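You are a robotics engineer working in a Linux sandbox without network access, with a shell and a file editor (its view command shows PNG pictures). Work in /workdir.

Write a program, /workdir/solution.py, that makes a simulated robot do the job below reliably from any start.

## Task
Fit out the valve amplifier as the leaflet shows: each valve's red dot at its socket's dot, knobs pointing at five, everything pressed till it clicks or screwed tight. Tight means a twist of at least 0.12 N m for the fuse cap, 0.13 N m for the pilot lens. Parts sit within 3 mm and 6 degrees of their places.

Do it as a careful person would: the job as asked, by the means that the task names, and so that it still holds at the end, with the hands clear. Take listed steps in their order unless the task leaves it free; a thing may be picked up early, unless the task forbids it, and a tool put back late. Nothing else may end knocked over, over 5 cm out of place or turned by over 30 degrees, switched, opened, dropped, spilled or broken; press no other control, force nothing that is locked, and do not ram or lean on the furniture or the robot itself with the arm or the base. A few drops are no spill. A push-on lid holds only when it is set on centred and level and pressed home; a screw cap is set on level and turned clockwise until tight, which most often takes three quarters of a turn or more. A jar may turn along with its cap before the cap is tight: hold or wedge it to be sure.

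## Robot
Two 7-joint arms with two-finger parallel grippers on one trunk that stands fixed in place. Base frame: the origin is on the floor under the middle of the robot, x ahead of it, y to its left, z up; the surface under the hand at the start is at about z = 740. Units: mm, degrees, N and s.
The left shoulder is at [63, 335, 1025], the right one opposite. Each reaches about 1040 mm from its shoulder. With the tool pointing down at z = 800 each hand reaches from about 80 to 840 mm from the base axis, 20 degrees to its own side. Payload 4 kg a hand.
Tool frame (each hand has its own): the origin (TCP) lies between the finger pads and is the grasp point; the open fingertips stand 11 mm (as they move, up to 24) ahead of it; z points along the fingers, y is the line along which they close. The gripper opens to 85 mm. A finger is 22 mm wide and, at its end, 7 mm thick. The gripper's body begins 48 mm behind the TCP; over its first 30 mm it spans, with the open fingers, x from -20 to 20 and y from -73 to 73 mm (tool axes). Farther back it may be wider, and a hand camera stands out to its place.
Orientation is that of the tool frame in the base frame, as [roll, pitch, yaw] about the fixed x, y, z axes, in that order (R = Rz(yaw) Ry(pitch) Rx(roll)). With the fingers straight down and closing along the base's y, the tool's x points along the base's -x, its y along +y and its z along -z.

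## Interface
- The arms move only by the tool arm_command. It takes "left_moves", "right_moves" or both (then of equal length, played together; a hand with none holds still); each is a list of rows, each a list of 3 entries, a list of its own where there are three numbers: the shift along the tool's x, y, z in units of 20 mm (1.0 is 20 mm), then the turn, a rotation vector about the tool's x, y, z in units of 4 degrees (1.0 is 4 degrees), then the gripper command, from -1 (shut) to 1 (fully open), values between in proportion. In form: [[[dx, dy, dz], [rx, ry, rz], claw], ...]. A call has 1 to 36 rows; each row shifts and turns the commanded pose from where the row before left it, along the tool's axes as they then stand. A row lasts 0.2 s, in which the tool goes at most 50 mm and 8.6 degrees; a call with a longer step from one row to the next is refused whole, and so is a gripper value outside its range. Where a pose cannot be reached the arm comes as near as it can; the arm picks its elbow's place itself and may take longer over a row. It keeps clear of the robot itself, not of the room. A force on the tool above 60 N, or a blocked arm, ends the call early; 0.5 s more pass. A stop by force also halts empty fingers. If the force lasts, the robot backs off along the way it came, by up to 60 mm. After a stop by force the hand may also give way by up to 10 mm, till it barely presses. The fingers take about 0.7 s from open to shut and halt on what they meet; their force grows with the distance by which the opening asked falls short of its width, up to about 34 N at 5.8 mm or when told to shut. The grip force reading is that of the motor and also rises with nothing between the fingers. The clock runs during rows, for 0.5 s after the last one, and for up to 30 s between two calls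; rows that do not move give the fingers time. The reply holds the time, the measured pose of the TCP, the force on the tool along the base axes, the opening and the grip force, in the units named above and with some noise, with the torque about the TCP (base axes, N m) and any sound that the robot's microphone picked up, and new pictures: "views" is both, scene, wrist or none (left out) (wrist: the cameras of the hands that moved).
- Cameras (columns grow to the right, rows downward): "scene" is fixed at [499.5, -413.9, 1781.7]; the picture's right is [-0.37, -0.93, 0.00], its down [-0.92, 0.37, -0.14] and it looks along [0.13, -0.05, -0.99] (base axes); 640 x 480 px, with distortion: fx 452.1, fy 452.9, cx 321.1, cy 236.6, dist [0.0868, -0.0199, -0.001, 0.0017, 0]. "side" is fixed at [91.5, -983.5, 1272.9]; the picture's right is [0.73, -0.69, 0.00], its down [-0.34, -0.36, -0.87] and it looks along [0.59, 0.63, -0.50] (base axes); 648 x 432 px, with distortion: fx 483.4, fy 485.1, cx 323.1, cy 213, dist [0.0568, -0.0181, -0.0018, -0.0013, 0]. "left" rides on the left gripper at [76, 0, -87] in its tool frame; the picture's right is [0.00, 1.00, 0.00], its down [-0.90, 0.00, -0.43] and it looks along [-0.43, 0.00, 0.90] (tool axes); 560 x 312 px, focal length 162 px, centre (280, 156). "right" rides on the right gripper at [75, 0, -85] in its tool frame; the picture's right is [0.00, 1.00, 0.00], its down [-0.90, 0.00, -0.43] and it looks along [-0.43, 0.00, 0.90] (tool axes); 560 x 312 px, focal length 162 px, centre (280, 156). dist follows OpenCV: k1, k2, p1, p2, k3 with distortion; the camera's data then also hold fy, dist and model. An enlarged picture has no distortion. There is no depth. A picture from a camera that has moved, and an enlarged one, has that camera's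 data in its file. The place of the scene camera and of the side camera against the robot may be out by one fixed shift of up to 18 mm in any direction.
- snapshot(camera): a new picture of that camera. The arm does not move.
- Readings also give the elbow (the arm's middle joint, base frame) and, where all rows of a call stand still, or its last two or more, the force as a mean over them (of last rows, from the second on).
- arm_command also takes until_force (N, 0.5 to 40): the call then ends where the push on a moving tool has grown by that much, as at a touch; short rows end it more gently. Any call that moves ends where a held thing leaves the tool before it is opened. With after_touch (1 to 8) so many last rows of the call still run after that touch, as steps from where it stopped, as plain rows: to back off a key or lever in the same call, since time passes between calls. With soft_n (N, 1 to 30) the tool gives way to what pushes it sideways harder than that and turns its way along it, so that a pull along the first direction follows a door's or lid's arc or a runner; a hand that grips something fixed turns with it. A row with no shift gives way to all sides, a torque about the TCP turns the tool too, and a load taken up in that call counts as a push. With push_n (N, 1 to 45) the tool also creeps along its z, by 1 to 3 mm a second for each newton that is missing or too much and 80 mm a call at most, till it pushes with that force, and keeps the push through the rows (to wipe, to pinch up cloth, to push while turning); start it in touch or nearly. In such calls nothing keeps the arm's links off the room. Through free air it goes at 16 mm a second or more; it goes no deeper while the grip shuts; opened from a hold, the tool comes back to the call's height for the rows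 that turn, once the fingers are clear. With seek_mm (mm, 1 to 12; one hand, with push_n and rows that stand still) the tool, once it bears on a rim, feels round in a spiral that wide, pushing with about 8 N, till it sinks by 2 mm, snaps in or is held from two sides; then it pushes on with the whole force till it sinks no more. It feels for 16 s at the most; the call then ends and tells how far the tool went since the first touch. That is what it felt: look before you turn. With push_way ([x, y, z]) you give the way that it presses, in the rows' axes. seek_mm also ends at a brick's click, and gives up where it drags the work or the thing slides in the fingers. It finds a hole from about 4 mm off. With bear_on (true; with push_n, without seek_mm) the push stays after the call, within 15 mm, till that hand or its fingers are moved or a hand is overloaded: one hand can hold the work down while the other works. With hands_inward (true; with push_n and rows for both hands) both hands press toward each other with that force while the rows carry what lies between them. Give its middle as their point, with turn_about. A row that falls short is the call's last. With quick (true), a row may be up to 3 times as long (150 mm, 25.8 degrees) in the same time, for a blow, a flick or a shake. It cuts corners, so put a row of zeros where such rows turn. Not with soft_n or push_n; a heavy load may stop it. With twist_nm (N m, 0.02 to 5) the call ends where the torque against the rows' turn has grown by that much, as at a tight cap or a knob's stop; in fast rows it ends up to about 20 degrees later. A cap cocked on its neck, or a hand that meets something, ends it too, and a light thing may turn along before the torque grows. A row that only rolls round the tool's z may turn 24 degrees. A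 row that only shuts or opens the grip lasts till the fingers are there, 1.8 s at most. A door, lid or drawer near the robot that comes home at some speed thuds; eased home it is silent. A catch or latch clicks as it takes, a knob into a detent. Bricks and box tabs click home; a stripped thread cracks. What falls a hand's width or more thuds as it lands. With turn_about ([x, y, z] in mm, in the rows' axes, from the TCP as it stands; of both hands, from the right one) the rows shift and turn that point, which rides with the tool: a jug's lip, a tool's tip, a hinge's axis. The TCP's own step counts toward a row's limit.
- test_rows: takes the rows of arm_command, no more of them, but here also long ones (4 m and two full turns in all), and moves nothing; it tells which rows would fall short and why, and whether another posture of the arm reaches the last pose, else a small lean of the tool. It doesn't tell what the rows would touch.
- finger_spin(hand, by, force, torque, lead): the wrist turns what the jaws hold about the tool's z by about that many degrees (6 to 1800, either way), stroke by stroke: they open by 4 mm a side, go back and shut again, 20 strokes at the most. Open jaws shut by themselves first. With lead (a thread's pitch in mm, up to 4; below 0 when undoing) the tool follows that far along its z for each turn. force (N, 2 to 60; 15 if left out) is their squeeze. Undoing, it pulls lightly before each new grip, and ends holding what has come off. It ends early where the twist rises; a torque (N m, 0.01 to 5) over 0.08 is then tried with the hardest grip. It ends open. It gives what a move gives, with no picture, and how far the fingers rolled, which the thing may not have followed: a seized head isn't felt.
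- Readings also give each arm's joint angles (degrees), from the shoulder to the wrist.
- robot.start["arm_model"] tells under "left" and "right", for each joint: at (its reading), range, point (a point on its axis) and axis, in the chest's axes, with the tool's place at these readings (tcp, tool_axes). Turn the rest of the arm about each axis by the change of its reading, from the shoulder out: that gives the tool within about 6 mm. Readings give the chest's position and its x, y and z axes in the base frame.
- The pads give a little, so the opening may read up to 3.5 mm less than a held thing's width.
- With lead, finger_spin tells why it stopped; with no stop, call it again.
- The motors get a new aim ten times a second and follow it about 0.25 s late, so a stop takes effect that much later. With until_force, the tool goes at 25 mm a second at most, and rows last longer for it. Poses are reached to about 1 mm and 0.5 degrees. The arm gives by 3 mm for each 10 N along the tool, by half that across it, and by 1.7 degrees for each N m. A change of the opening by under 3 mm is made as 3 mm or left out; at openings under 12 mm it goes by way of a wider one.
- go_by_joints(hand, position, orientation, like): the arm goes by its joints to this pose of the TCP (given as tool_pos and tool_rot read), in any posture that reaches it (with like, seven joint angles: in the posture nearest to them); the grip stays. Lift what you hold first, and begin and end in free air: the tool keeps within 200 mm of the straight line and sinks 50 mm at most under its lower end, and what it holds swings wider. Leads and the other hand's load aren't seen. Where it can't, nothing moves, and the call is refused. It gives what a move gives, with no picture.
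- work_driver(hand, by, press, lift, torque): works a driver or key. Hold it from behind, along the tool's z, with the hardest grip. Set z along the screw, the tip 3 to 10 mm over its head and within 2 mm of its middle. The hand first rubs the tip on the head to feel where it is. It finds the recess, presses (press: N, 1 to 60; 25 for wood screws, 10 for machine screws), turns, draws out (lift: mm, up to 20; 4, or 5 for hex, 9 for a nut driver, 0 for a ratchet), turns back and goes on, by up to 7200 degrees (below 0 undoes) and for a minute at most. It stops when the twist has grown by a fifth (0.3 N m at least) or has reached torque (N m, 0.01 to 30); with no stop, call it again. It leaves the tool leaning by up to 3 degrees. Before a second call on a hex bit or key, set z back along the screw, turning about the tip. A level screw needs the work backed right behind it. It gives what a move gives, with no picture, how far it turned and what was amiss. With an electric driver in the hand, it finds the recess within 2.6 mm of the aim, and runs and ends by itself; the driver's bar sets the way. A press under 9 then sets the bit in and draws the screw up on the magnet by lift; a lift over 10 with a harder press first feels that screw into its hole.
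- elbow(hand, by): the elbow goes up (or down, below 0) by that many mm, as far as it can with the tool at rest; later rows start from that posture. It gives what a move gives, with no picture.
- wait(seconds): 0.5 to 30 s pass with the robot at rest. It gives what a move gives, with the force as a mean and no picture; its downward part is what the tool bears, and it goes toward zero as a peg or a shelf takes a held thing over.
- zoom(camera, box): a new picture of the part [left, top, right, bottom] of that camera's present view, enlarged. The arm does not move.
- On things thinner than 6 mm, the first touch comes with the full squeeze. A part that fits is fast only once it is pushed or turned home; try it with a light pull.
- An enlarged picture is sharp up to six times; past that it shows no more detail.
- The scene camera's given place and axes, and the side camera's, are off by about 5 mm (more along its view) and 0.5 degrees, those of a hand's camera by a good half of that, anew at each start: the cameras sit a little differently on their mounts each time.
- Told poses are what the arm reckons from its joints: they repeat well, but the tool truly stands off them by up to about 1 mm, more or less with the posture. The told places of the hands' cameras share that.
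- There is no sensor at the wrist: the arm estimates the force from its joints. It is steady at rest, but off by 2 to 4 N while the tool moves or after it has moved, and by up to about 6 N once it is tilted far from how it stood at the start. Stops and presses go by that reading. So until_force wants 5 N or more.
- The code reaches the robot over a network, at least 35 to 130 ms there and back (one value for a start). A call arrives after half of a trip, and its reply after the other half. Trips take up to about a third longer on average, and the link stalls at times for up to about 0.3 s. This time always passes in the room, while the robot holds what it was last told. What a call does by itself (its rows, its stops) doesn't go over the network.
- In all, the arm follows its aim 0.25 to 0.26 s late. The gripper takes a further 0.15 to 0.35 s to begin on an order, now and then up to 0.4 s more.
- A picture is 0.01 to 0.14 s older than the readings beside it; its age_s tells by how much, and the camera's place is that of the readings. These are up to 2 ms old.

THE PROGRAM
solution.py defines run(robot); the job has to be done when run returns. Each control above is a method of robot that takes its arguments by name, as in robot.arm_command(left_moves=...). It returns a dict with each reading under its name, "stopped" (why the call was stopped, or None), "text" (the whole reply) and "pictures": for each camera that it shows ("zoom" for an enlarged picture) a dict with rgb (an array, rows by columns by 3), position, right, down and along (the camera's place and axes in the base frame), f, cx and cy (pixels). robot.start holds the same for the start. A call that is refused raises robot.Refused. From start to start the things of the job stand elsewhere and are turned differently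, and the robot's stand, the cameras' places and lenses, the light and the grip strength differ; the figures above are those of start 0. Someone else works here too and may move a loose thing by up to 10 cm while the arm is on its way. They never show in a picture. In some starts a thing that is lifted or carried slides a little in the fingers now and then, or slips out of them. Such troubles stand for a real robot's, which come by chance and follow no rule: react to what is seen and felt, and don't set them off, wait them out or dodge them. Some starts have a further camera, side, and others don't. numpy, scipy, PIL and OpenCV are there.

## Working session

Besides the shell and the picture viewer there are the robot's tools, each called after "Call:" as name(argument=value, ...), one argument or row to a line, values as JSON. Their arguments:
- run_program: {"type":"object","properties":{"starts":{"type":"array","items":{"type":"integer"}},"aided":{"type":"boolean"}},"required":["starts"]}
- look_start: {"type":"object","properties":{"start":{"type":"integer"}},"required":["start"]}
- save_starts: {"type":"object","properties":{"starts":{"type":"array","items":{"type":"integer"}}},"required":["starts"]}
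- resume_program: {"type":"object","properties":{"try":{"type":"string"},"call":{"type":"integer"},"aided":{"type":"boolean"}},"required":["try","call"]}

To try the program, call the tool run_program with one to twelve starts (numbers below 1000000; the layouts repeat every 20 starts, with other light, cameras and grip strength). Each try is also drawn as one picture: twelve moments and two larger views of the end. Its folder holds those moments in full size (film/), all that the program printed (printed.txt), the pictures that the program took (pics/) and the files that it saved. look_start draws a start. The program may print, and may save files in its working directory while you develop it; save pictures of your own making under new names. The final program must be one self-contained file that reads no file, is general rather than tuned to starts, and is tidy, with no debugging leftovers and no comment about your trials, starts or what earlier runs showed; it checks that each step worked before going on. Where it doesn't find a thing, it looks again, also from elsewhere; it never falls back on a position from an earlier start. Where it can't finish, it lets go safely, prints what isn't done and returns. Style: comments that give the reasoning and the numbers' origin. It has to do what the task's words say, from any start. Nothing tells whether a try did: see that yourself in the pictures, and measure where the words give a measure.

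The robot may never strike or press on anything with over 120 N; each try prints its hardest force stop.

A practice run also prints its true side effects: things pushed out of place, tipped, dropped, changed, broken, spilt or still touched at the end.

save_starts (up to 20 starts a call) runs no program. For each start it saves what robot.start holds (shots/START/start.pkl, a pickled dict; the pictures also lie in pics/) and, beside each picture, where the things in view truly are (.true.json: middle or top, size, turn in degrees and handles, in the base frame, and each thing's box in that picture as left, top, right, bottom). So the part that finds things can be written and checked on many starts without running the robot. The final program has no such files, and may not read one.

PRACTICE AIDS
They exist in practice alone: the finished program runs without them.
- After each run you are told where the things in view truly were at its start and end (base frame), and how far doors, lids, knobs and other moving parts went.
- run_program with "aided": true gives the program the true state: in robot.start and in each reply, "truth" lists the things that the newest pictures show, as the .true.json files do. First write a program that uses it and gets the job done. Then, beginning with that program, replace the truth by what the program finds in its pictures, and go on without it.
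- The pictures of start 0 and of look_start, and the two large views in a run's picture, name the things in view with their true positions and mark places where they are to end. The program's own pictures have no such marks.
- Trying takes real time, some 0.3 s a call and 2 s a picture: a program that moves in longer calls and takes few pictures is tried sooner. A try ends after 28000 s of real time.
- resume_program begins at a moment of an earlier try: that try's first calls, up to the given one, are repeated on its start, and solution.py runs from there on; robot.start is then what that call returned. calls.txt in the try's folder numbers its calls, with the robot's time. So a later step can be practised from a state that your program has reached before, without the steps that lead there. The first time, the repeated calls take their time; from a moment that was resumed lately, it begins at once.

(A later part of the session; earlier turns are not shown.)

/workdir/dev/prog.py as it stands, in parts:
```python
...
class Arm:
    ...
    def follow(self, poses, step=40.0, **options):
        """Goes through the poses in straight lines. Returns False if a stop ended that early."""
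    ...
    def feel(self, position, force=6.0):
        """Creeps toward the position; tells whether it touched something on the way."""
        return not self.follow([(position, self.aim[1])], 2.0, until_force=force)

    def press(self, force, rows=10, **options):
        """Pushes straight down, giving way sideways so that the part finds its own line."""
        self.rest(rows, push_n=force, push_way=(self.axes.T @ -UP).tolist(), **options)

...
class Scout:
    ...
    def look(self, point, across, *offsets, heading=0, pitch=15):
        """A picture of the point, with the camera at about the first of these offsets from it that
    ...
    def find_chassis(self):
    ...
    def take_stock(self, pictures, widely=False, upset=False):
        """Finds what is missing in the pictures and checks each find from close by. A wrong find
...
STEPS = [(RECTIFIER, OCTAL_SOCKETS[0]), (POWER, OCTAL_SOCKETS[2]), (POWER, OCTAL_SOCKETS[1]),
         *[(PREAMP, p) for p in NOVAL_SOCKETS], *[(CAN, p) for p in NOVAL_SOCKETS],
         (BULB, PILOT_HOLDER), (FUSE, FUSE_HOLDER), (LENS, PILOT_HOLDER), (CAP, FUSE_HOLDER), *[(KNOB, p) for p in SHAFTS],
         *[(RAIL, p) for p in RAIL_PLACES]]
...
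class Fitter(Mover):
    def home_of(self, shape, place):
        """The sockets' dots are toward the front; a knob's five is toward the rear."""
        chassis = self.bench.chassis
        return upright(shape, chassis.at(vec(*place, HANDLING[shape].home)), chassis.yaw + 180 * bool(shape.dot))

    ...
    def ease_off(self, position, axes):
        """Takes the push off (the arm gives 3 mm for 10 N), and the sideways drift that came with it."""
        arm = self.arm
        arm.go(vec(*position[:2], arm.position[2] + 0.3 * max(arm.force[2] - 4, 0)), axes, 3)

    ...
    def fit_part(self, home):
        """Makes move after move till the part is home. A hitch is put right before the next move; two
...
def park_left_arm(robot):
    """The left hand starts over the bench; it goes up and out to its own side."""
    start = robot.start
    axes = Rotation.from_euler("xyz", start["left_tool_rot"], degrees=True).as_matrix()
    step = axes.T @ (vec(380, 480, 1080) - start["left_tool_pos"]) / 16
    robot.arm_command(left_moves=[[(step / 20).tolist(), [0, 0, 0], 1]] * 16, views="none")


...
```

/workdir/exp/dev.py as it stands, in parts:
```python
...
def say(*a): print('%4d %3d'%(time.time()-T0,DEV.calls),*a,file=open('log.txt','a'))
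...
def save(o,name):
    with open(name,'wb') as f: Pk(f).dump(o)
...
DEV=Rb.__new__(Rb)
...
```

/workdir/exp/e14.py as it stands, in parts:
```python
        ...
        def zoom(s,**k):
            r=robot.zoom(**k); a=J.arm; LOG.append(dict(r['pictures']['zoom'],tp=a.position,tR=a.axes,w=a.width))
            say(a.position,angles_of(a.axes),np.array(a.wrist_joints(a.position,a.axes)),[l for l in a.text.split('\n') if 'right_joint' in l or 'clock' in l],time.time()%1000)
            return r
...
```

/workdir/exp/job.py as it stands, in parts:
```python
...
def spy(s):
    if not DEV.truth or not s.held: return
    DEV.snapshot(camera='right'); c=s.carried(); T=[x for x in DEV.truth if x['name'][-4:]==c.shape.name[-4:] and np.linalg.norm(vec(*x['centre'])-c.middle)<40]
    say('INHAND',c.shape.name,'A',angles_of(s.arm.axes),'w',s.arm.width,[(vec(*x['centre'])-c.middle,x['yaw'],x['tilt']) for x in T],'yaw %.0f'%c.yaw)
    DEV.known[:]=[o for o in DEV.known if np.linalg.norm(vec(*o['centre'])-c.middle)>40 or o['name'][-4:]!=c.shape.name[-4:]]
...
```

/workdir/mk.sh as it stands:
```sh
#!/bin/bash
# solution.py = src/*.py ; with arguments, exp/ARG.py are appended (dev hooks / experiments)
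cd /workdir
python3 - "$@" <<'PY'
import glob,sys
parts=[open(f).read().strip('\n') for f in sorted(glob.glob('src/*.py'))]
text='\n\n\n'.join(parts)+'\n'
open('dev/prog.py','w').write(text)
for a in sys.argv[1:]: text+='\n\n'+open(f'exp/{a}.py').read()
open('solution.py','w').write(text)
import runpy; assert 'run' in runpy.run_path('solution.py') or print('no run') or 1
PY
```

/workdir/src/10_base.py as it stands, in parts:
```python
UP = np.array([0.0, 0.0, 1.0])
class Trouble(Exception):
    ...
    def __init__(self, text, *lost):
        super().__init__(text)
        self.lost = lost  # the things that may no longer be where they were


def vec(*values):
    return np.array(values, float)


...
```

```bash
cd /workdir; for s in 224 225 226 233; do echo == $s; awk '/> fit_part guard rail/{n++} n>=1' runs/052_start$s/log.txt | grep "arm_co\|MOVED\|INHAND\|inspect" | cut -c1-150 | head -24; done; grep -A3 "^69[0-3] " runs/052_start227/elbow.txt | head -8; ls runs/052_start227/pics | tail -5
```

```text
== 224
 850 711       arm_co {'until_force': 8} [ 803.9 -221.   889.1] F [-0.8  0.   0.4] w 28.1 []
 851 712 MOVED guard rail [805.0, -217.0, 814.0] -2.0 0 -> [808.0, -217.0, 814.0] -2.0 3
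 851 712 MOVED guard rail [853.0, -219.0, 814.0] -2.0 0 -> [860.0, -219.0, 814.0] -2.0 1
 857 717 INHAND guard rail A [-0.3 18.2 -0.9] w 8.1 [(array([0.8, 1.4, 0.1]), -90.0, 0)] yaw 180
 858 718       arm_co {'until_force': 8} [ 737.7 -657.5  943.9] F [ 1.   0.  -2.2] w 8.1 []
 861 719       arm_co {'until_force': 6.0} [ 737.1 -657.5  919.3] F [-0.2  0.7  0.2] w 8.1 ['stopped in row 15 (right hand): the force on the tool cha
 863 720       arm_co {'until_force': 6.0} [ 737.  -657.7  919.2] F [-2.4  1.2  3.4] w 8.1 []
 866 721       arm_co {'push_n': 20, 'soft_n': 2} [ 736.7 -658.4  919. ] F [-2.3  2.  18.5] w 8.1 []
 869 724 > inspect guard rail [ 739.7 -658.   843.9] yaw-0.1 s0.00 [T  [1.3 1.  0.1] y-90.0 t0]
 870 726 < inspect guard rail [ 740.1 -658.1  843.9] yaw-0.1 s0.00 [T  [0.9 1.1 0.1] y-90.0 t0]
 876 734       arm_co {'until_force': 8} [ 855.  -222.1  888.4] F [-0.8 -0.6 -0.7] w 28.1 []
 879 737 MOVED guard rail [813.0, -217.0, 843.0] -2.0 7 -> [821.0, -218.0, 848.0] -2.0 19
 881 740 INHAND guard rail A [ 0.1 10.3 -0.7] w 8.1 [(array([0. , 1. , 0.7]), -90.0, 0)] yaw -180
 882 741       arm_co {'until_force': 8} [ 739.  -323.6  943.4] F [-0.2  2.  -0.9] w 8.1 []
 885 742       arm_co {'until_force': 6.0} [ 738.3 -323.8  918.6] F [0.5 0.1 2.3] w 7.6 []
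 886 743       arm_co {'until_force': 6.0} [ 738.2 -323.7  918.6] F [0.2 0.1 3.5] w 7.6 []
 888 744       arm_co {'push_n': 20, 'soft_n': 2} [ 738.3 -323.6  918.5] F [-0.9 -0.5 19.2] w 7.6 []
 891 746 MOVED guard rail [740.0, -323.0, 844.0] -90.0 0 -> [741.0, -319.0, 844.0] -90.0 4
 891 747 > inspect guard rail [ 740.3 -324.   843.9] yaw-0.1 s0.00 [T  [0.7 5.  0.1] y-90.0 t4]
1119 827 MOVED guard rail [741.0, -319.0, 844.0] -90.0 4 -> [741.0, -327.0, 844.0] -90.0 4
    self.read(self.robot.arm_command(right_moves=[[*row, claw] for row in rows], views="none", **options))
== 225
 716 636       arm_co {'until_force': 8} [ 787.1 -197.1  888.2] F [ 1.2 -1.  -2. ] w 28.4 []
 719 638 MOVED guard rail [836.0, -193.0, 814.0] 1.0 0 -> [844.0, -193.0, 814.0] 1.0 0
 720 639 MOVED guard rail [794.0, -195.0, 845.0] 2.0 5 -> [777.0, -195.0, 844.0] 2.0 5
 723 642 INHAND guard rail A [-0.1 17.8 -1. ] w 8.0 [(array([-0.4, -1. ,  0.1]), -90.0, 0)] yaw -0
 724 643       arm_co {'until_force': 8} [ 737.2 -655.3  943.1] F [-0.1 -0.5 -1.1] w 8.0 []
 726 644       arm_co {'until_force': 6.0} [ 738.2 -655.8  918.5] F [-0.1 -0.5  0.6] w 8.0 []
 727 645       arm_co {'until_force': 6.0} [ 738.1 -655.8  918.5] F [ 1.  -0.3  1.4] w 8.0 []
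 729 646       arm_co {'push_n': 20, 'soft_n': 2} [ 738.  -655.8  918.2] F [ 0.2  0.4 19.2] w 8.0 []
 733 649 > inspect guard rail [ 740.4 -655.9  843.8] yaw0.0 s0.00 [T  [ 0.6 -1.1  0.2] y-90.0 t0]
 734 651 < inspect guard rail [ 740.5 -655.9  843.8] yaw-0.1 s0.00 [T  [ 0.5 -1.1  0.2] y-90.0 t0]
 740 659       arm_co {'until_force': 8} [ 840.8 -195.1  888.6] F [-0.5 -1.3 -1.9] w 27.6 []
 746 665 INHAND guard rail A [-0.  10.1 -0.8] w 8.0 [(array([-0.8,  0. ,  0.3]), -90.0, 0)] yaw -0
 746 666       arm_co {'until_force': 8} [ 737.7 -321.6  943.6] F [ 1.2 -0.6 -1.7] w 8.0 []
 748 667       arm_co {'until_force': 6.0} [ 738.7 -321.7  918.6] F [ 0.7 -1.1  2.6] w 7.6 []
 750 668       arm_co {'until_force': 6.0} [ 738.6 -321.7  918.6] F [ 2.4 -0.8  3.5] w 7.6 []
 752 669       arm_co {'push_n': 20, 'soft_n': 2} [ 738.7 -321.2  918.4] F [-1.3 -1.2 19.9] w 7.6 []
 755 671 MOVED guard rail [741.0, -322.0, 844.0] -90.0 0 -> [741.0, -327.0, 844.0] -90.0 4
 755 672 > inspect guard rail [ 740.2 -321.9  843.8] yaw0.0 s0.00 [T  [ 0.8 -5.1  0.2] y-90.0 t4]
2316 932       arm_co {'until_force': 8} [ 733.6 -329.6  938.9] F [ 1.  -0.6 -1.1] w 28.0 []
    self.read(self.robot.arm_command(right_moves=[[*row, claw] for row in rows], views="none", **options))
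== 226
 802 722       arm_co {'until_force': 8} [ 802.  -202.8  890.4] F [ 0.2  1.7 -1.5] w 27.9 []
 802 723 MOVED guard rail [804.0, -198.0, 814.0] 2.0 0 -> [805.0, -199.0, 815.0] 2.0 1
 802 723 MOVED guard rail [852.0, -197.0, 814.0] 2.0 0 -> [854.0, -197.0, 814.0] 2.0 0
 803 724 MOVED guard rail [854.0, -197.0, 814.0] 2.0 0 -> [859.0, -197.0, 814.0] 2.0 0
 806 728 INHAND guard rail A [-0.2 17.9 -0.7] w 7.9 [(array([0.8, 1.1, 0.1]), -90.0, 0)] yaw 180
 807 729       arm_co {'until_force': 8} [ 736.9 -657.4  945.6] F [-0.9  1.1 -1.3] w 7.9 []
 809 730       arm_co {'until_force': 6.0} [ 737.  -657.8  919.4] F [-0.4  1.3  2.7] w 7.9 []
 810 731       arm_co {'until_force': 6.0} [ 737.  -657.7  919.4] F [-0.4  1.3  2.7] w 7.9 []
 812 732       arm_co {'push_n': 20, 'soft_n': 2} [ 737.  -658.9  919.3] F [-1.   1.4 18.4] w 7.9 []
 815 735 > inspect guard rail [ 739.3 -657.9  845.3] yaw-0.1 s0.00 [T  [ 1.7  0.9 -1.3] y-90.0 t0]
 816 737 < inspect guard rail [ 739.6 -658.1  845.3] yaw-0.2 s0.00 [T  [ 1.4  1.1 -1.3] y-90.0 t0]
 822 745       arm_co {'until_force': 8} [ 855.6 -200.1  890.7] F [-0.1  1.2 -2.2] w 27.9 []
 824 748 MOVED guard rail [812.0, -198.0, 845.0] 2.0 8 -> [821.0, -198.0, 849.0] 2.0 18
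 828 751 INHAND guard rail A [-0.1 10.1 -0.8] w 7.9 [(array([ 0.2,  1.1, -0. ]), -90.0, 1)] yaw 180
 829 752       arm_co {'until_force': 8} [ 738.2 -323.3  946.4] F [ 0.2  1.2 -2.4] w 7.9 []
 831 753       arm_co {'until_force': 6.0} [ 738.4 -323.6  920.6] F [-1.2  0.2  1. ] w 7.9 []
 832 754       arm_co {'until_force': 6.0} [ 738.3 -323.5  920.5] F [-1.4  0.2  1.6] w 7.9 []
 835 755       arm_co {'push_n': 20, 'soft_n': 2} [ 738.  -323.5  920.3] F [-0.8  0.5 18.7] w 7.9 []
 838 758 > inspect guard rail [ 739.8 -323.9  845.3] yaw-0.1 s0.00 [T  [ 0.2  0.9 -1.3] y-90.0 t0]
 839 760 < inspect guard rail [ 739.7 -323.7  845.3] yaw0.1 s0.00 [T  [ 0.3  0.7 -1.3] y-90.0 t0]
== 233
 870 781       arm_co {'until_force': 8} [ 790.5 -227.8  888.8] F [-0.6  3.2 -0.6] w 28.8 []
 872 783 MOVED guard rail [840.0, -223.0, 814.0] 0.0 0 -> [847.0, -223.0, 814.0] 0.0 0
 873 784 MOVED guard rail [797.0, -222.0, 844.0] 0.0 5 -> [781.0, -222.0, 844.0] 0.0 5
 876 787 INHAND guard rail A [-0.1 18.  -1. ] w 8.0 [(array([ 1. ,  0.4, -0.7]), -90.0, 0)] yaw -0
 877 788       arm_co {'until_force': 8} [ 736.2 -657.3  944.2] F [-0.5  1.7 -1.2] w 8.0 []
 880 789       arm_co {'until_force': 6.0} [ 735.9 -658.   919.5] F [-3.   2.4  1.9] w 8.0 []
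 881 790       arm_co {'until_force': 6.0} [ 735.5 -657.9  919.3] F [-1.7  1.9  2.2] w 8.0 []
 884 791       arm_co {'push_n': 20, 'soft_n': 2} [ 735.5 -658.6  919. ] F [-2.1  0.6 18.5] w 8.0 []
 888 794 > inspect guard rail [ 739.5 -657.9  844.3] yaw-0.0 s0.00 [T  [ 1.5 -0.1 -0.3] y-90.0 t0]
 889 796 < inspect guard rail [ 739.8 -658.3  844.3] yaw-0.1 s0.00 [T  [ 1.2  0.3 -0.3] y-90.0 t0]
 895 804       arm_co {'until_force': 8} [ 844.5 -224.9  889. ] F [ 0.4  0.6 -2.3] w 28.0 []
 902 810 INHAND guard rail A [ 0.1 10.  -1. ] w 8.0 [(array([0. , 0.4, 0.5]), -90.0, 0)] yaw 0
 903 811       arm_co {'until_force': 8} [ 739.  -323.7  944.3] F [ 0.5  0.9 -2.4] w 8.0 []
 906 812       arm_co {'until_force': 6.0} [ 738.8 -324.   919.1] F [0.6 1.8 2.6] w 7.6 []
 907 813       arm_co {'until_force': 6.0} [ 738.9 -323.8  919.1] F [-0.2  1.8  4.1] w 7.6 []
 911 814       arm_co {'push_n': 20, 'soft_n': 2} [ 738.8 -323.3  918.9] F [-2.   1.7 19.1] w 7.6 []
 915 817 > inspect guard rail [ 739.7 -323.9  844.3] yaw-0.0 s0.00 [T  [ 0.3  0.9 -0.3] y-90.0 t0]
 916 819 < inspect guard rail [ 739.7 -324.   844.3] yaw0.1 s0.00 [T  [ 0.3  1.  -0.3] y-90.0 t0]
690 arm_command 847.7 -172.5 889.6 96.6 10.0 -20.1 442.7 -302.0 1197.9 5.0 65.9 -11.7 28.8 1.2 65.3 90.2
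691 arm_command 847.5 -172.8 888.8 96.6 10.0 -20.1 442.7 -302.0 1197.9 5.0 65.9 -11.7 28.9 1.2 65.3 90.2
692 arm_command 847.8 -173.6 889.3 96.6 10.0 -20.1 442.9 -303.1 1197.0 4.9 66.0 -11.7 28.8 1.2 65.4 90.3
693 arm_command 847.7 -173.5 917.2 96.6 10.0 -20.1 441.9 -299.9 1200.0 5.3 65.6 -11.6 24.4 1.2 70.0 90.0
694 arm_command 818.0 -171.5 989.7 -0.0 24.9 0.2 381.0 -241.1 1282.1 16.5 52.2 8.1 40.1 -1.3 63.6 -12.6
696 arm_command 800.0 -171.3 981.1 0.0 15.3 -0.0 416.1 -242.9 1231.0 14.6 60.5 7.1 20.5 -3.1 84.1 -12.0
697 arm_command 800.0 -171.5 971.1 0.0 15.1 0.0 415.0 -243.0 1232.0 14.7 60.3 7.0 22.8 -3.0 82.2 -11.9
990_zoom.png
993_zoom.json
993_zoom.png
997_zoom.json
997_zoom.png
```

```bash
cd /workdir; ls v | head -50; ls runs | head -12; grep -l "RAIL\|rail" exp/*.py; grep -n "push_n" exp/e1[0-9].py exp/e2*.py | cut -c1-200 | head -20
```

```text
a.png
b.png
c.png
h.png
o1.png
o2.png
o3.png
o4.png
sc0.png
sc12.png
sc18.png
sc6.png
002_start0
003_start0
004_start0
005_start0
006_start0
007_start0
008_start0
009_start0
010_start0
011_start0
012_start0
013_start0
exp/dev.py
exp/drop.py
exp/e10.py
exp/e11.py
exp/e12.py
exp/e21.py
exp/e22.py
exp/e23.py
exp/e9.py
exp/e16.py:8:    arm.follow([(arm.position+shift,axes)],4,push_n=force); say(arm.position-pos,arm.force); arm.picture(top+shift,80)
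exp/e20.py:18:            arm.follow([(q,axes) for q in pts],push_n=4,push_way=(axes.T@-UP).tolist())
```

```bash
cd /workdir; cat exp/rec.py | head -30; cat > exp/e60.py <<'E'
def run(robot):
    DEV.__init__(robot); DEV.verbose=False
    try:
        J=Fitter(DEV); park_left_arm(DEV)
        for c in ('scene','side'):
            pass
        J.take_stock(J.find_chassis()); save(J,'ck_%d.pkl'%DEV.calls)
        arm=J.arm
        # leaflet
        for y,z in ((-490,830),(-490,900)):
            J.look(vec(890,y,z),150,vec(-200,0,120),heading=180,pitch=-10)
        _ins=Fitter.insert
        def ins(s,position,axes,how):
            _ins(s,position,axes,how); DEV.verbose=True
            for f in (30,40):
                arm.press(f); s.ease_off(position,axes); spy(s)
            say('PULL'); arm.follow([(arm.position+6*UP,axes)],2,until_force=8); spy(s)
            arm.feel(position-3*UP); spy(s); DEV.verbose=False
        Fitter.insert=ins
        for st in STEPS[-2:]: J.fit_part(J.home_of(*st))
    except Exception: say('CRASH',traceback.format_exc()[-900:]); print('CRASH')
E
./mk.sh dev job e60
```

```text
trace(Scout,'find_fallen')
def run(robot):
    DEV.__init__(robot); rng=Dropper.rng; rng.seed(int(robot.start['right_tool_pos'][0]*10)); small=rng.random()<SMALL
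    try:
        park_left_arm(DEV); J=Fitter(DEV); J.take_stock(J.find_chassis())
        for st in STEPS[9 if small else 0:-2]:
            Dropper.armed=rng.random()<(0.3 if st[0] in (RECTIFIER,POWER,PREAMP,CAN) else 0.9 if small else 0.5)
            try: J.fit_part(J.home_of(*st))
            except Trouble as e:
                say('GAVE UP',e); save(J,'ck_%d.pkl'%DEV.calls)
                if J.held: J.let_go(J.arm.width+7)
                for t in J.bench.parts(*KIT):
                    if t.upset: J.bench.replace(t); J.bench.fitted.append(t)
    except Exception: say('CRASH',traceback.format_exc()[-900:]); print('CRASH')
SMALL=0.6
```

Call:
run_program(
  starts=[224],
  aided=true,
)

```text
start 224: the program ran to its end; ended at 420 s after 209 calls; force stops 0; side effects: none; picture: runs/053_start224/film.png
truly, at the start (base frame, mm): pilot bulb middle [425.0, -678.0, 752.0], turned 1.0 degrees; guard rail middle [805.0, -217.0, 814.0], turned -2.0 degrees; guard rail middle [853.0, -219.0, 814.0], turned -2.0 degrees; rectifier valve middle [658.0, -125.0, 756.0], turned 93.0 degrees; power valve middle [645.0, -189.0, 798.0], turned -130.0 degrees; power valve middle [384.0, -274.0, 756.0], turned -47.0 degrees; preamp valve middle [746.0, -220.0, 750.0], turned -178.0 degrees; shield can middle [582.0, -449.0, 754.0], turned -128.0 degrees; preamp valve middle [627.0, -293.0, 750.0], turned -98.0 degrees; shield can middle [479.0, -217.0, 754.0], turned -10.0 degrees; preamp valve middle [485.0, -271.0, 750.0], turned -112.0 degrees; shield can middle [569.0, -369.0, 754.0], turned -154.0 degrees; pointer knob middle [532.0, -572.0, 750.0], turned 67.0 degrees; pointer knob middle [563.0, -520.0, 750.0], turned -91.0 degrees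; pointer knob middle [506.0, -679.0, 750.0], turned 29.0 degrees; fuse cap middle [473.0, -843.0, 750.0], turned -140.0 degrees
truly, at the end (base frame, mm): pilot bulb middle [425.0, -678.0, 752.0], turned 1.0 degrees; guard rail middle [740.0, -657.0, 844.0], turned -90.0 degrees; guard rail middle [741.0, -323.0, 844.0], turned -90.0 degrees; rectifier valve middle [658.0, -125.0, 756.0], turned 93.0 degrees; power valve middle [645.0, -189.0, 798.0], turned -130.0 degrees; power valve middle [384.0, -274.0, 756.0], turned -47.0 degrees; preamp valve middle [746.0, -220.0, 750.0], turned -178.0 degrees; shield can middle [582.0, -449.0, 754.0], turned -128.0 degrees; preamp valve middle [627.0, -293.0, 750.0], turned -98.0 degrees; shield can middle [520.0, -163.0, 754.0], turned 144.0 degrees; preamp valve middle [485.0, -271.0, 750.0], turned -112.0 degrees; shield can middle [569.0, -369.0, 754.0], turned -154.0 degrees; pointer knob middle [532.0, -572.0, 750.0], turned 67.0 degrees; pointer knob middle [563.0, -520.0, 750.0], turned -91.0 degrees; pointer knob middle [506.0, -679.0, 750.0], turned 29.0 degrees; fuse cap middle [473.0, -843.0, 750.0], turned -140.0 degrees
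```

```bash
cd /workdir; sed -n '/STOCK/,$p' runs/053_start224/log.txt | cut -c1-190 | head -70; ls runs/053_start224/pics | tail -30 | tr '\n' ' '; cat dev/t41.py
```

```text
 118 122 STOCK missing {}
 120 124       elbow {'hand': 'right', 'by': 300} [ 733.2 -526.9  860.1] F [-1.  -0.6 -1.7] w 85.1 ['right hand out of reach, approached as far as the arm can: row 1']
 122 128 > fit_part guard rail [ 739.8 -658.1  844.2] yaw-0.0 s0.00
 122 128 > examine guard rail [ 853.2 -220.5  814.2] yaw87.6 s1.37 [T  [-0.2  1.5 -0.2] y-2.0 t0]
 124 130 < examine guard rail [ 853.3 -220.   814.2] yaw87.5 s1.37 [T  [-0.3  1.  -0.2] y-2.0 t0]
 124 130 > examine guard rail [ 805.3 -218.5  814.2] yaw87.6 s1.32 [T  [-0.3  1.5 -0.2] y-2.0 t0]
 125 132 < examine guard rail [ 805.5 -218.6  814.2] yaw87.6 s1.32 [T  [-0.5  1.6 -0.2] y-2.0 t0]
 125 132 > install guard rail [ 805.5 -218.6  814.2] yaw87.6 s1.32 [T  [-0.5  1.6 -0.2] y-2.0 t0] ([ -3.    1.3 145.1], A[ 0. 18. -8.], 8, 28.00) guard rail [ 739.8 -658.1  844.2] yaw-0.0 s0
 125 132 > grasp guard rail [ 805.5 -218.6  814.2] yaw87.6 s1.32 [T  [-0.5  1.6 -0.2] y-2.0 t0] ([ -3.    1.3 145.1], A[ 0. 18. -8.], 8, 28.00)
 129 137       arm_co {'until_force': 8} [ 804.1 -221.7  889.5] F [0.8 0.2 1.1] w 27.6 []
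 131 139 MOVED guard rail [853.0, -219.0, 814.0] -2.0 0 -> [859.0, -219.0, 814.0] -2.0 0
 135 143 INHAND guard rail A [-0.3 17.9 -0.8] w 8.1 [(array([ 1.3,  0.7, -1.1]), -90.0, 0)] yaw -0
 136 144       arm_co {'until_force': 8} [ 736.9 -658.3  943.8] F [ 0.7 -0.7 -0.7] w 8.1 []
 138 145       arm_co {'until_force': 6.0} [ 736.7 -658.   919.9] F [-0.5  1.5  1.2] w 8.1 ['stopped in row 16 (right hand): the force on the tool changed by as much as was asked; the comman
 139 146       arm_co {'until_force': 6.0} [ 736.4 -658.1  919.8] F [-1.7  1.7  4.1] w 8.1 []
 140 147       arm_co {'push_n': 20, 'soft_n': 2} [ 736.4 -659.3  919.5] F [-2.5  0.1 19.6] w 8.1 []
 142 149       arm_co {'push_n': 30} [ 736.5 -659.2  919.2] F [-4.1  1.  29.4] w 8.1 []
 143 150       arm_co {} [ 736.6 -657.6  918.9] F [-3.8 -1.2 21.3] w 8.1 []
 143 151 INHAND guard rail A [-0.  17.7 -0.7] w 8.1 [(array([1.7, 0.6, 0.5]), -90.0, 0)] yaw -0
 144 152       arm_co {'push_n': 40} [ 736.4 -656.1  876.9] F [ 1.3  0.1 12.9] w 3.2 []
 145 153       arm_co {} [ 736.5 -657.6  876.5] F [ 1.9  0.8 12.3] w 3.2 []
 145 154 INHAND guard rail A [-0.3 17.8 -0.6] w 3.2 [] yaw -0
 145 154 PULL
 146 155       arm_co {'until_force': 8} [ 736.2 -657.3  876.5] F [3.7 0.7 7.5] w 3.2 []
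 146 156 INHAND guard rail A [-0.4 17.8 -0.5] w 3.2 [] yaw -0
 148 157       arm_co {'until_force': 6.0} [ 734.6 -655.8  908.6] F [ 0.4  0.5 -2.4] w 3.2 []
 149 158 INHAND guard rail A [-0.4 17.3 -0.2] w 3.2 [] yaw -0
 150 160 > inspect guard rail [ 739.8 -658.1  844.2] yaw-0.0 s0.00 [T  [ 0.2  1.1 -0.2] y-90.0 t0]
 151 162 < inspect guard rail [ 739.6 -658.   844.2] yaw0.3 s0.00 [T  [ 0.4  1.  -0.2] y-90.0 t0]
 151 162 < install True
 151 162 > fit_part guard rail [ 740.  -324.1  844.2] yaw-0.0 s0.00
 151 162 > examine guard rail [ 853.3 -220.   814.2] yaw87.5 s1.37 [T  [ 5.7  1.  -0.2] y-2.0 t0]
 153 165 < examine guard rail [ 859.6 -220.6  814.2] yaw87.9 s1.41 [T  [-0.6  1.6 -0.2] y-2.0 t0]
 153 165 > install guard rail [ 859.6 -220.6  814.2] yaw87.9 s1.41 [T  [-0.6  1.6 -0.2] y-2.0 t0] ([ -1.7   3.2 144.9], A[  0.  10. -20.], 8, 28.00) guard rail [ 740.  -324.1  844.2] yaw-0.0
 153 165 > grasp guard rail [ 859.6 -220.6  814.2] yaw87.9 s1.41 [T  [-0.6  1.6 -0.2] y-2.0 t0] ([ -1.7   3.2 144.9], A[  0.  10. -20.], 8, 28.00)
 156 170       arm_co {'until_force': 8} [ 856.7 -222.4  889.2] F [ 0.  -0.4  0.3] w 28.3 []
 158 173 MOVED guard rail [813.0, -217.0, 844.0] -2.0 7 -> [823.0, -217.0, 848.0] -2.0 19
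 161 176 INHAND guard rail A [ 0.1 10.  -0.8] w 8.1 [(array([0.9, 0.5, 0.1]), -90.0, 1)] yaw 0
 162 177       arm_co {'until_force': 8} [ 738.6 -324.   944.6] F [0.5 0.9 0.5] w 8.1 []
 163 178 MOVED guard rail [742.0, -323.0, 869.0] -90.0 0 -> [742.0, -323.0, 863.0] -90.0 0
 163 178       arm_co {'until_force': 6.0} [ 739.4 -323.1  938.7] F [-0.7 -1.1 -2.5] w 7.6 ['stopped in row 8 (right hand): the force on the tool changed by as much as was asked; the command
 163 179 MOVED guard rail [742.0, -323.0, 863.0] -90.0 0 -> [740.0, -325.0, 868.0] -90.0 0
 164 180 MOVED guard rail [740.0, -325.0, 868.0] -90.0 0 -> [740.0, -324.0, 863.0] -90.0 0
 164 180       arm_co {'until_force': 6.0} [ 737.4 -324.4  938.8] F [ 0.4 -1.7 -0.3] w 7.6 ['stopped in row 6 (right hand): the force on the tool changed by as much as was asked; the command
 165 181 MOVED guard rail [740.0, -324.0, 863.0] -90.0 0 -> [740.0, -324.0, 867.0] -90.0 0
 166 182 MOVED guard rail [740.0, -324.0, 867.0] -90.0 0 -> [740.0, -323.0, 855.0] -90.0 0
 166 182       arm_co {'until_force': 6.0} [ 737.6 -323.2  930.3] F [0.3 1.3 1.4] w 7.6 []
 167 183 MOVED guard rail [740.0, -323.0, 855.0] -90.0 0 -> [741.0, -323.0, 844.0] -90.0 0
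 167 183       arm_co {'until_force': 6.0} [ 738.1 -323.9  919.1] F [0.4 0.8 3. ] w 7.6 []
 168 184       arm_co {'push_n': 20, 'soft_n': 2} [ 738.  -323.8  918.9] F [-0.5 -0.1 19.6] w 7.6 []
 170 186       arm_co {'push_n': 30} [ 738.3 -323.9  918.3] F [-5.2  1.1 29.4] w 7.6 []
 171 187       arm_co {} [ 738.3 -324.   918.1] F [-3.9  0.6 20.8] w 8.1 []
 172 188 INHAND guard rail A [-0.1 10.  -0.9] w 8.1 [(array([0.8, 1.2, 1.3]), -90.0, 0)] yaw -0
 173 189       arm_co {'push_n': 40} [ 737.6 -324.8  880.4] F [-0.7  0.1 15. ] w 3.7 []
 174 190       arm_co {} [ 737.5 -324.6  880.3] F [ 1.3 -0.1 12. ] w 3.7 []
 174 191 INHAND guard rail A [-0.3  9.6 -0.9] w 3.7 [(array([ 1.1,  1.9, 39.1]), -90.0, 0)] yaw -0
 174 191 PULL
 175 192       arm_co {'until_force': 8} [ 737.4 -323.8  880.5] F [ 2.4 -0.8  8.3] w 3.7 []
 175 193 INHAND guard rail A [ 0.2  9.6 -0.9] w 3.7 [(array([ 0.2,  1. , 38.9]), -90.0, 0)] yaw 0
 178 194       arm_co {'until_force': 6.0} [ 737.1 -323.2  910.3] F [-1.6  0.7 -1.4] w 3.7 []
 178 195 INHAND guard rail A [ 0.3  9.1 -0.8] w 3.7 [(array([ 1.2,  0.3, 39.1]), -90.0, 0)] yaw 0
 180 197 > inspect guard rail [ 740.  -324.1  844.2] yaw-0.0 s0.00 [T  [-0.  -0.9 -0.2] y-90.0 t2]
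 181 199 < inspect guard rail [ 739.6 -326.4  844.2] yaw0.3 s0.00 [T  [ 0.4  1.4 -0.2] y-90.0 t2]
 181 199 > grasp guard rail [ 739.6 -326.4  844.2] yaw0.3 s0.00 [T  [ 0.4  1.4 -0.2] y-90.0 t2] ([ -1.7   0.  145.5], A[ 0. 10.  0.], 8, 28.00)
 183 203       arm_co {'until_force': 8} [ 737.5 -328.7  919.7] F [ 0.5  1.1 -1.3] w 28.1 []
 185 206 MOVED guard rail [740.0, -325.0, 844.0] -90.0 2 -> [741.0, -323.0, 844.0] -90.0 0
 185 207 > inspect guard rail [ 740.  -324.1  844.2] yaw-0.0 s0.00 [T  [ 1.   1.1 -0.2] y-90.0 t0]
 187 209 < inspect guard rail [ 740.4 -324.5  844.2] yaw-0.6 s0.00 [T  [ 0.6  1.5 -0.2] y-90.0 t0]
 187 209 < install True
173_right.json 173_right.png 182_right.json 182_right.png 185_right.json 185_right.png 187_right.json 187_right.png 189_right.json 189_right.png 193_zoom.json 193_zoom.png 197_zoom.json 197_zoom.png 201_zoom.json 201_zoom.png 209_right.json 209_right.png 222_right.json 222_right.png 225_right.json 225_right.png 227_right.json 227_right.png 229_right.json 229_right.png 234_zoom.json 234_zoom.png 244_zoom.json 244_zoom.png from t31 import *
def pics(run,a,b,cam):
    Z=zooms(run); return [Picture(raw(Z[k]),cam) for k in sorted(Z) if a<=k<=b]
def tile(ps,c,size,n=200):
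    out=[]
    for p in ps:
        u=p.pixels(c); k=p.f/((c-p.eye)@p.axes[:,2])*size/n; M=np.array([[k,0,u[0]-k*n/2],[0,k,u[1]-k*n/2]])
        out.append(cv2.warpAffine(p.rgb,M,(n,n),flags=cv2.WARP_INVERSE_MAP|cv2.INTER_CUBIC)[:,:,::-1])
    return out
def save(ims,w=6):
    ims=list(ims)
    while len(ims)%w: ims.append(0*ims[0])
    cv2.imwrite('/workdir/v/a.png',np.vstack([np.hstack(ims[i:i+w]) for i in range(0,len(ims),w)]))
def cam_of(run): return ck(run+'/ck_*.pkl')
if __name__=='__main__':
    J=ck('041_start197/ck_160.pkl'); P=pics('041_start197',171,177,J.arm.camera); B=J.bench
    for s in BIG_VALVES:
        t=upright(s,vec(420,-570.5,B.level)); print(s.name,[round(fit(t,[p]).score,2) for p in P])
    ims=tile(P,vec(420,-570.5,790),130)
    ims+=tile(pics('041_start197',1315,1350,J.arm.camera)[-4:],vec(697,-476,797),70)
    J=cam_of('041_start192'); ims+=tile(pics('041_start192',543,563,J.arm.camera)[-4:],vec(445,-545,750),40)+tile(pics('041_start192',580,598,J.arm.camera)[-2:],vec(446,-544,750),40)
    J=cam_of('041_start196'); ims+=tile(pics('041_start196',982,1003,J.arm.camera)[-4:],vec(446,-567,750),40)+tile(pics('041_start196',890,910,J.arm.camera)[-4:-2],vec(446,-569,750),40)
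    save(ims)
```

```bash
cd /workdir; cat > exp/e61.py <<'E'
def run(robot):
    p=robot.start['pictures']['scene']
    for box in ([120,0,250,80],[240,0,380,100],[170,70,300,160],[260,40,380,130]):
        robot.zoom(camera='scene',box=box)
    robot.zoom(camera='side',box=[200,0,500,200])
E
ls runs/00[2-9]_start0/pics | head -80 | tr '\n' ' '; ls runs/053_start224/pics | tr '\n' ' ' | sed 's/_zoom.json//g; s/[0-9]*_zoom.png//g'
```

```text
runs/002_start0/pics: 000_left.json 000_left.png 000_right.json 000_right.png 000_scene.json 000_scene.png 000_side.json 000_side.png 001_zoom.json 001_zoom.png  runs/003_start0/pics: 000_left.json 000_left.png 000_right.json 000_right.png 000_scene.json 000_scene.png 000_side.json 000_side.png 001_zoom.json 001_zoom.png 002_zoom.json 002_zoom.png 003_zoom.json 003_zoom.png 004_zoom.json 004_zoom.png 005_zoom.json 005_zoom.png 006_zoom.json 006_zoom.png 007_zoom.json 007_zoom.png 008_zoom.json 008_zoom.png 009_zoom.json 009_zoom.png 010_zoom.json 010_zoom.png 011_zoom.json 011_zoom.png  runs/004_start0/pics: 000_left.json 000_left.png 000_right.json 000_right.png 000_scene.json 000_scene.png 000_side.json 000_side.png 003_zoom.json 003_zoom.png 005_zoom.json 005_zoom.png 008_zoom.json 008_zoom.png 010_zoom.json 010_zoom.png 012_zoom.json 012_zoom.png 016_zoom.json 016_zoom.png 018_zoom.json 018_zoom.png 021_zoom.json 021_zoom.png 023_zoom.json 023_zoom.png 025_zoom.json 025_zoom.png 027_zoom.json 027_zoom.png 030_zoom.json 030_zoom.png 031_right.json 031_right.png 032_side.json 000_left.json 000_left.png 000_right.json 000_right.png 000_scene.json 000_scene.png 000_side.json 000_side.png 006  008  011  013  016  018  021  024  028  030  033  035  039  042  046  051  053  056  060  063  065  069  071  074  076  078  082  087  089  093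  095  098  102  105  107  110  114  116  119  122  125  127  129  133  135  141  145  147  149  154  156  158  160  165  173_right.json 173_right.png 182_right.json 182_right.png 185_right.json 185_right.png 187_right.json 187_right.png 189_right.json 189_right.png 193  197  201  209_right.json 209_right.png 222_right.json 222_right.png 225_right.json 225_right.png 227_right.json 227_right.png 229_right.json 229_right.png 234  244  
```

```bash
cd /workdir; python3 - <<'E'
from PIL import Image
fs=[f'runs/003_start0/pics/{i:03d}_zoom.png' for i in range(1,7)]+['runs/053_start224/pics/147_zoom.png','runs/053_start224/pics/149_zoom.png']
ims=[Image.open(f).convert('RGB') for f in fs]; print([m.size for m in ims])
W=Image.new('RGB',(1600,1110))
for i,m in enumerate(ims[:6]): W.paste(m.resize((533,400)),((i%3)*533,(i//3)*400))
for i,m in enumerate(ims[6:]): W.paste(m,(i*560,800))
W.save('v/a.png')
E
```

```text
[(648, 436), (648, 436), (648, 436), (648, 436), (648, 436), (648, 436), (560, 312), (560, 312)]
```

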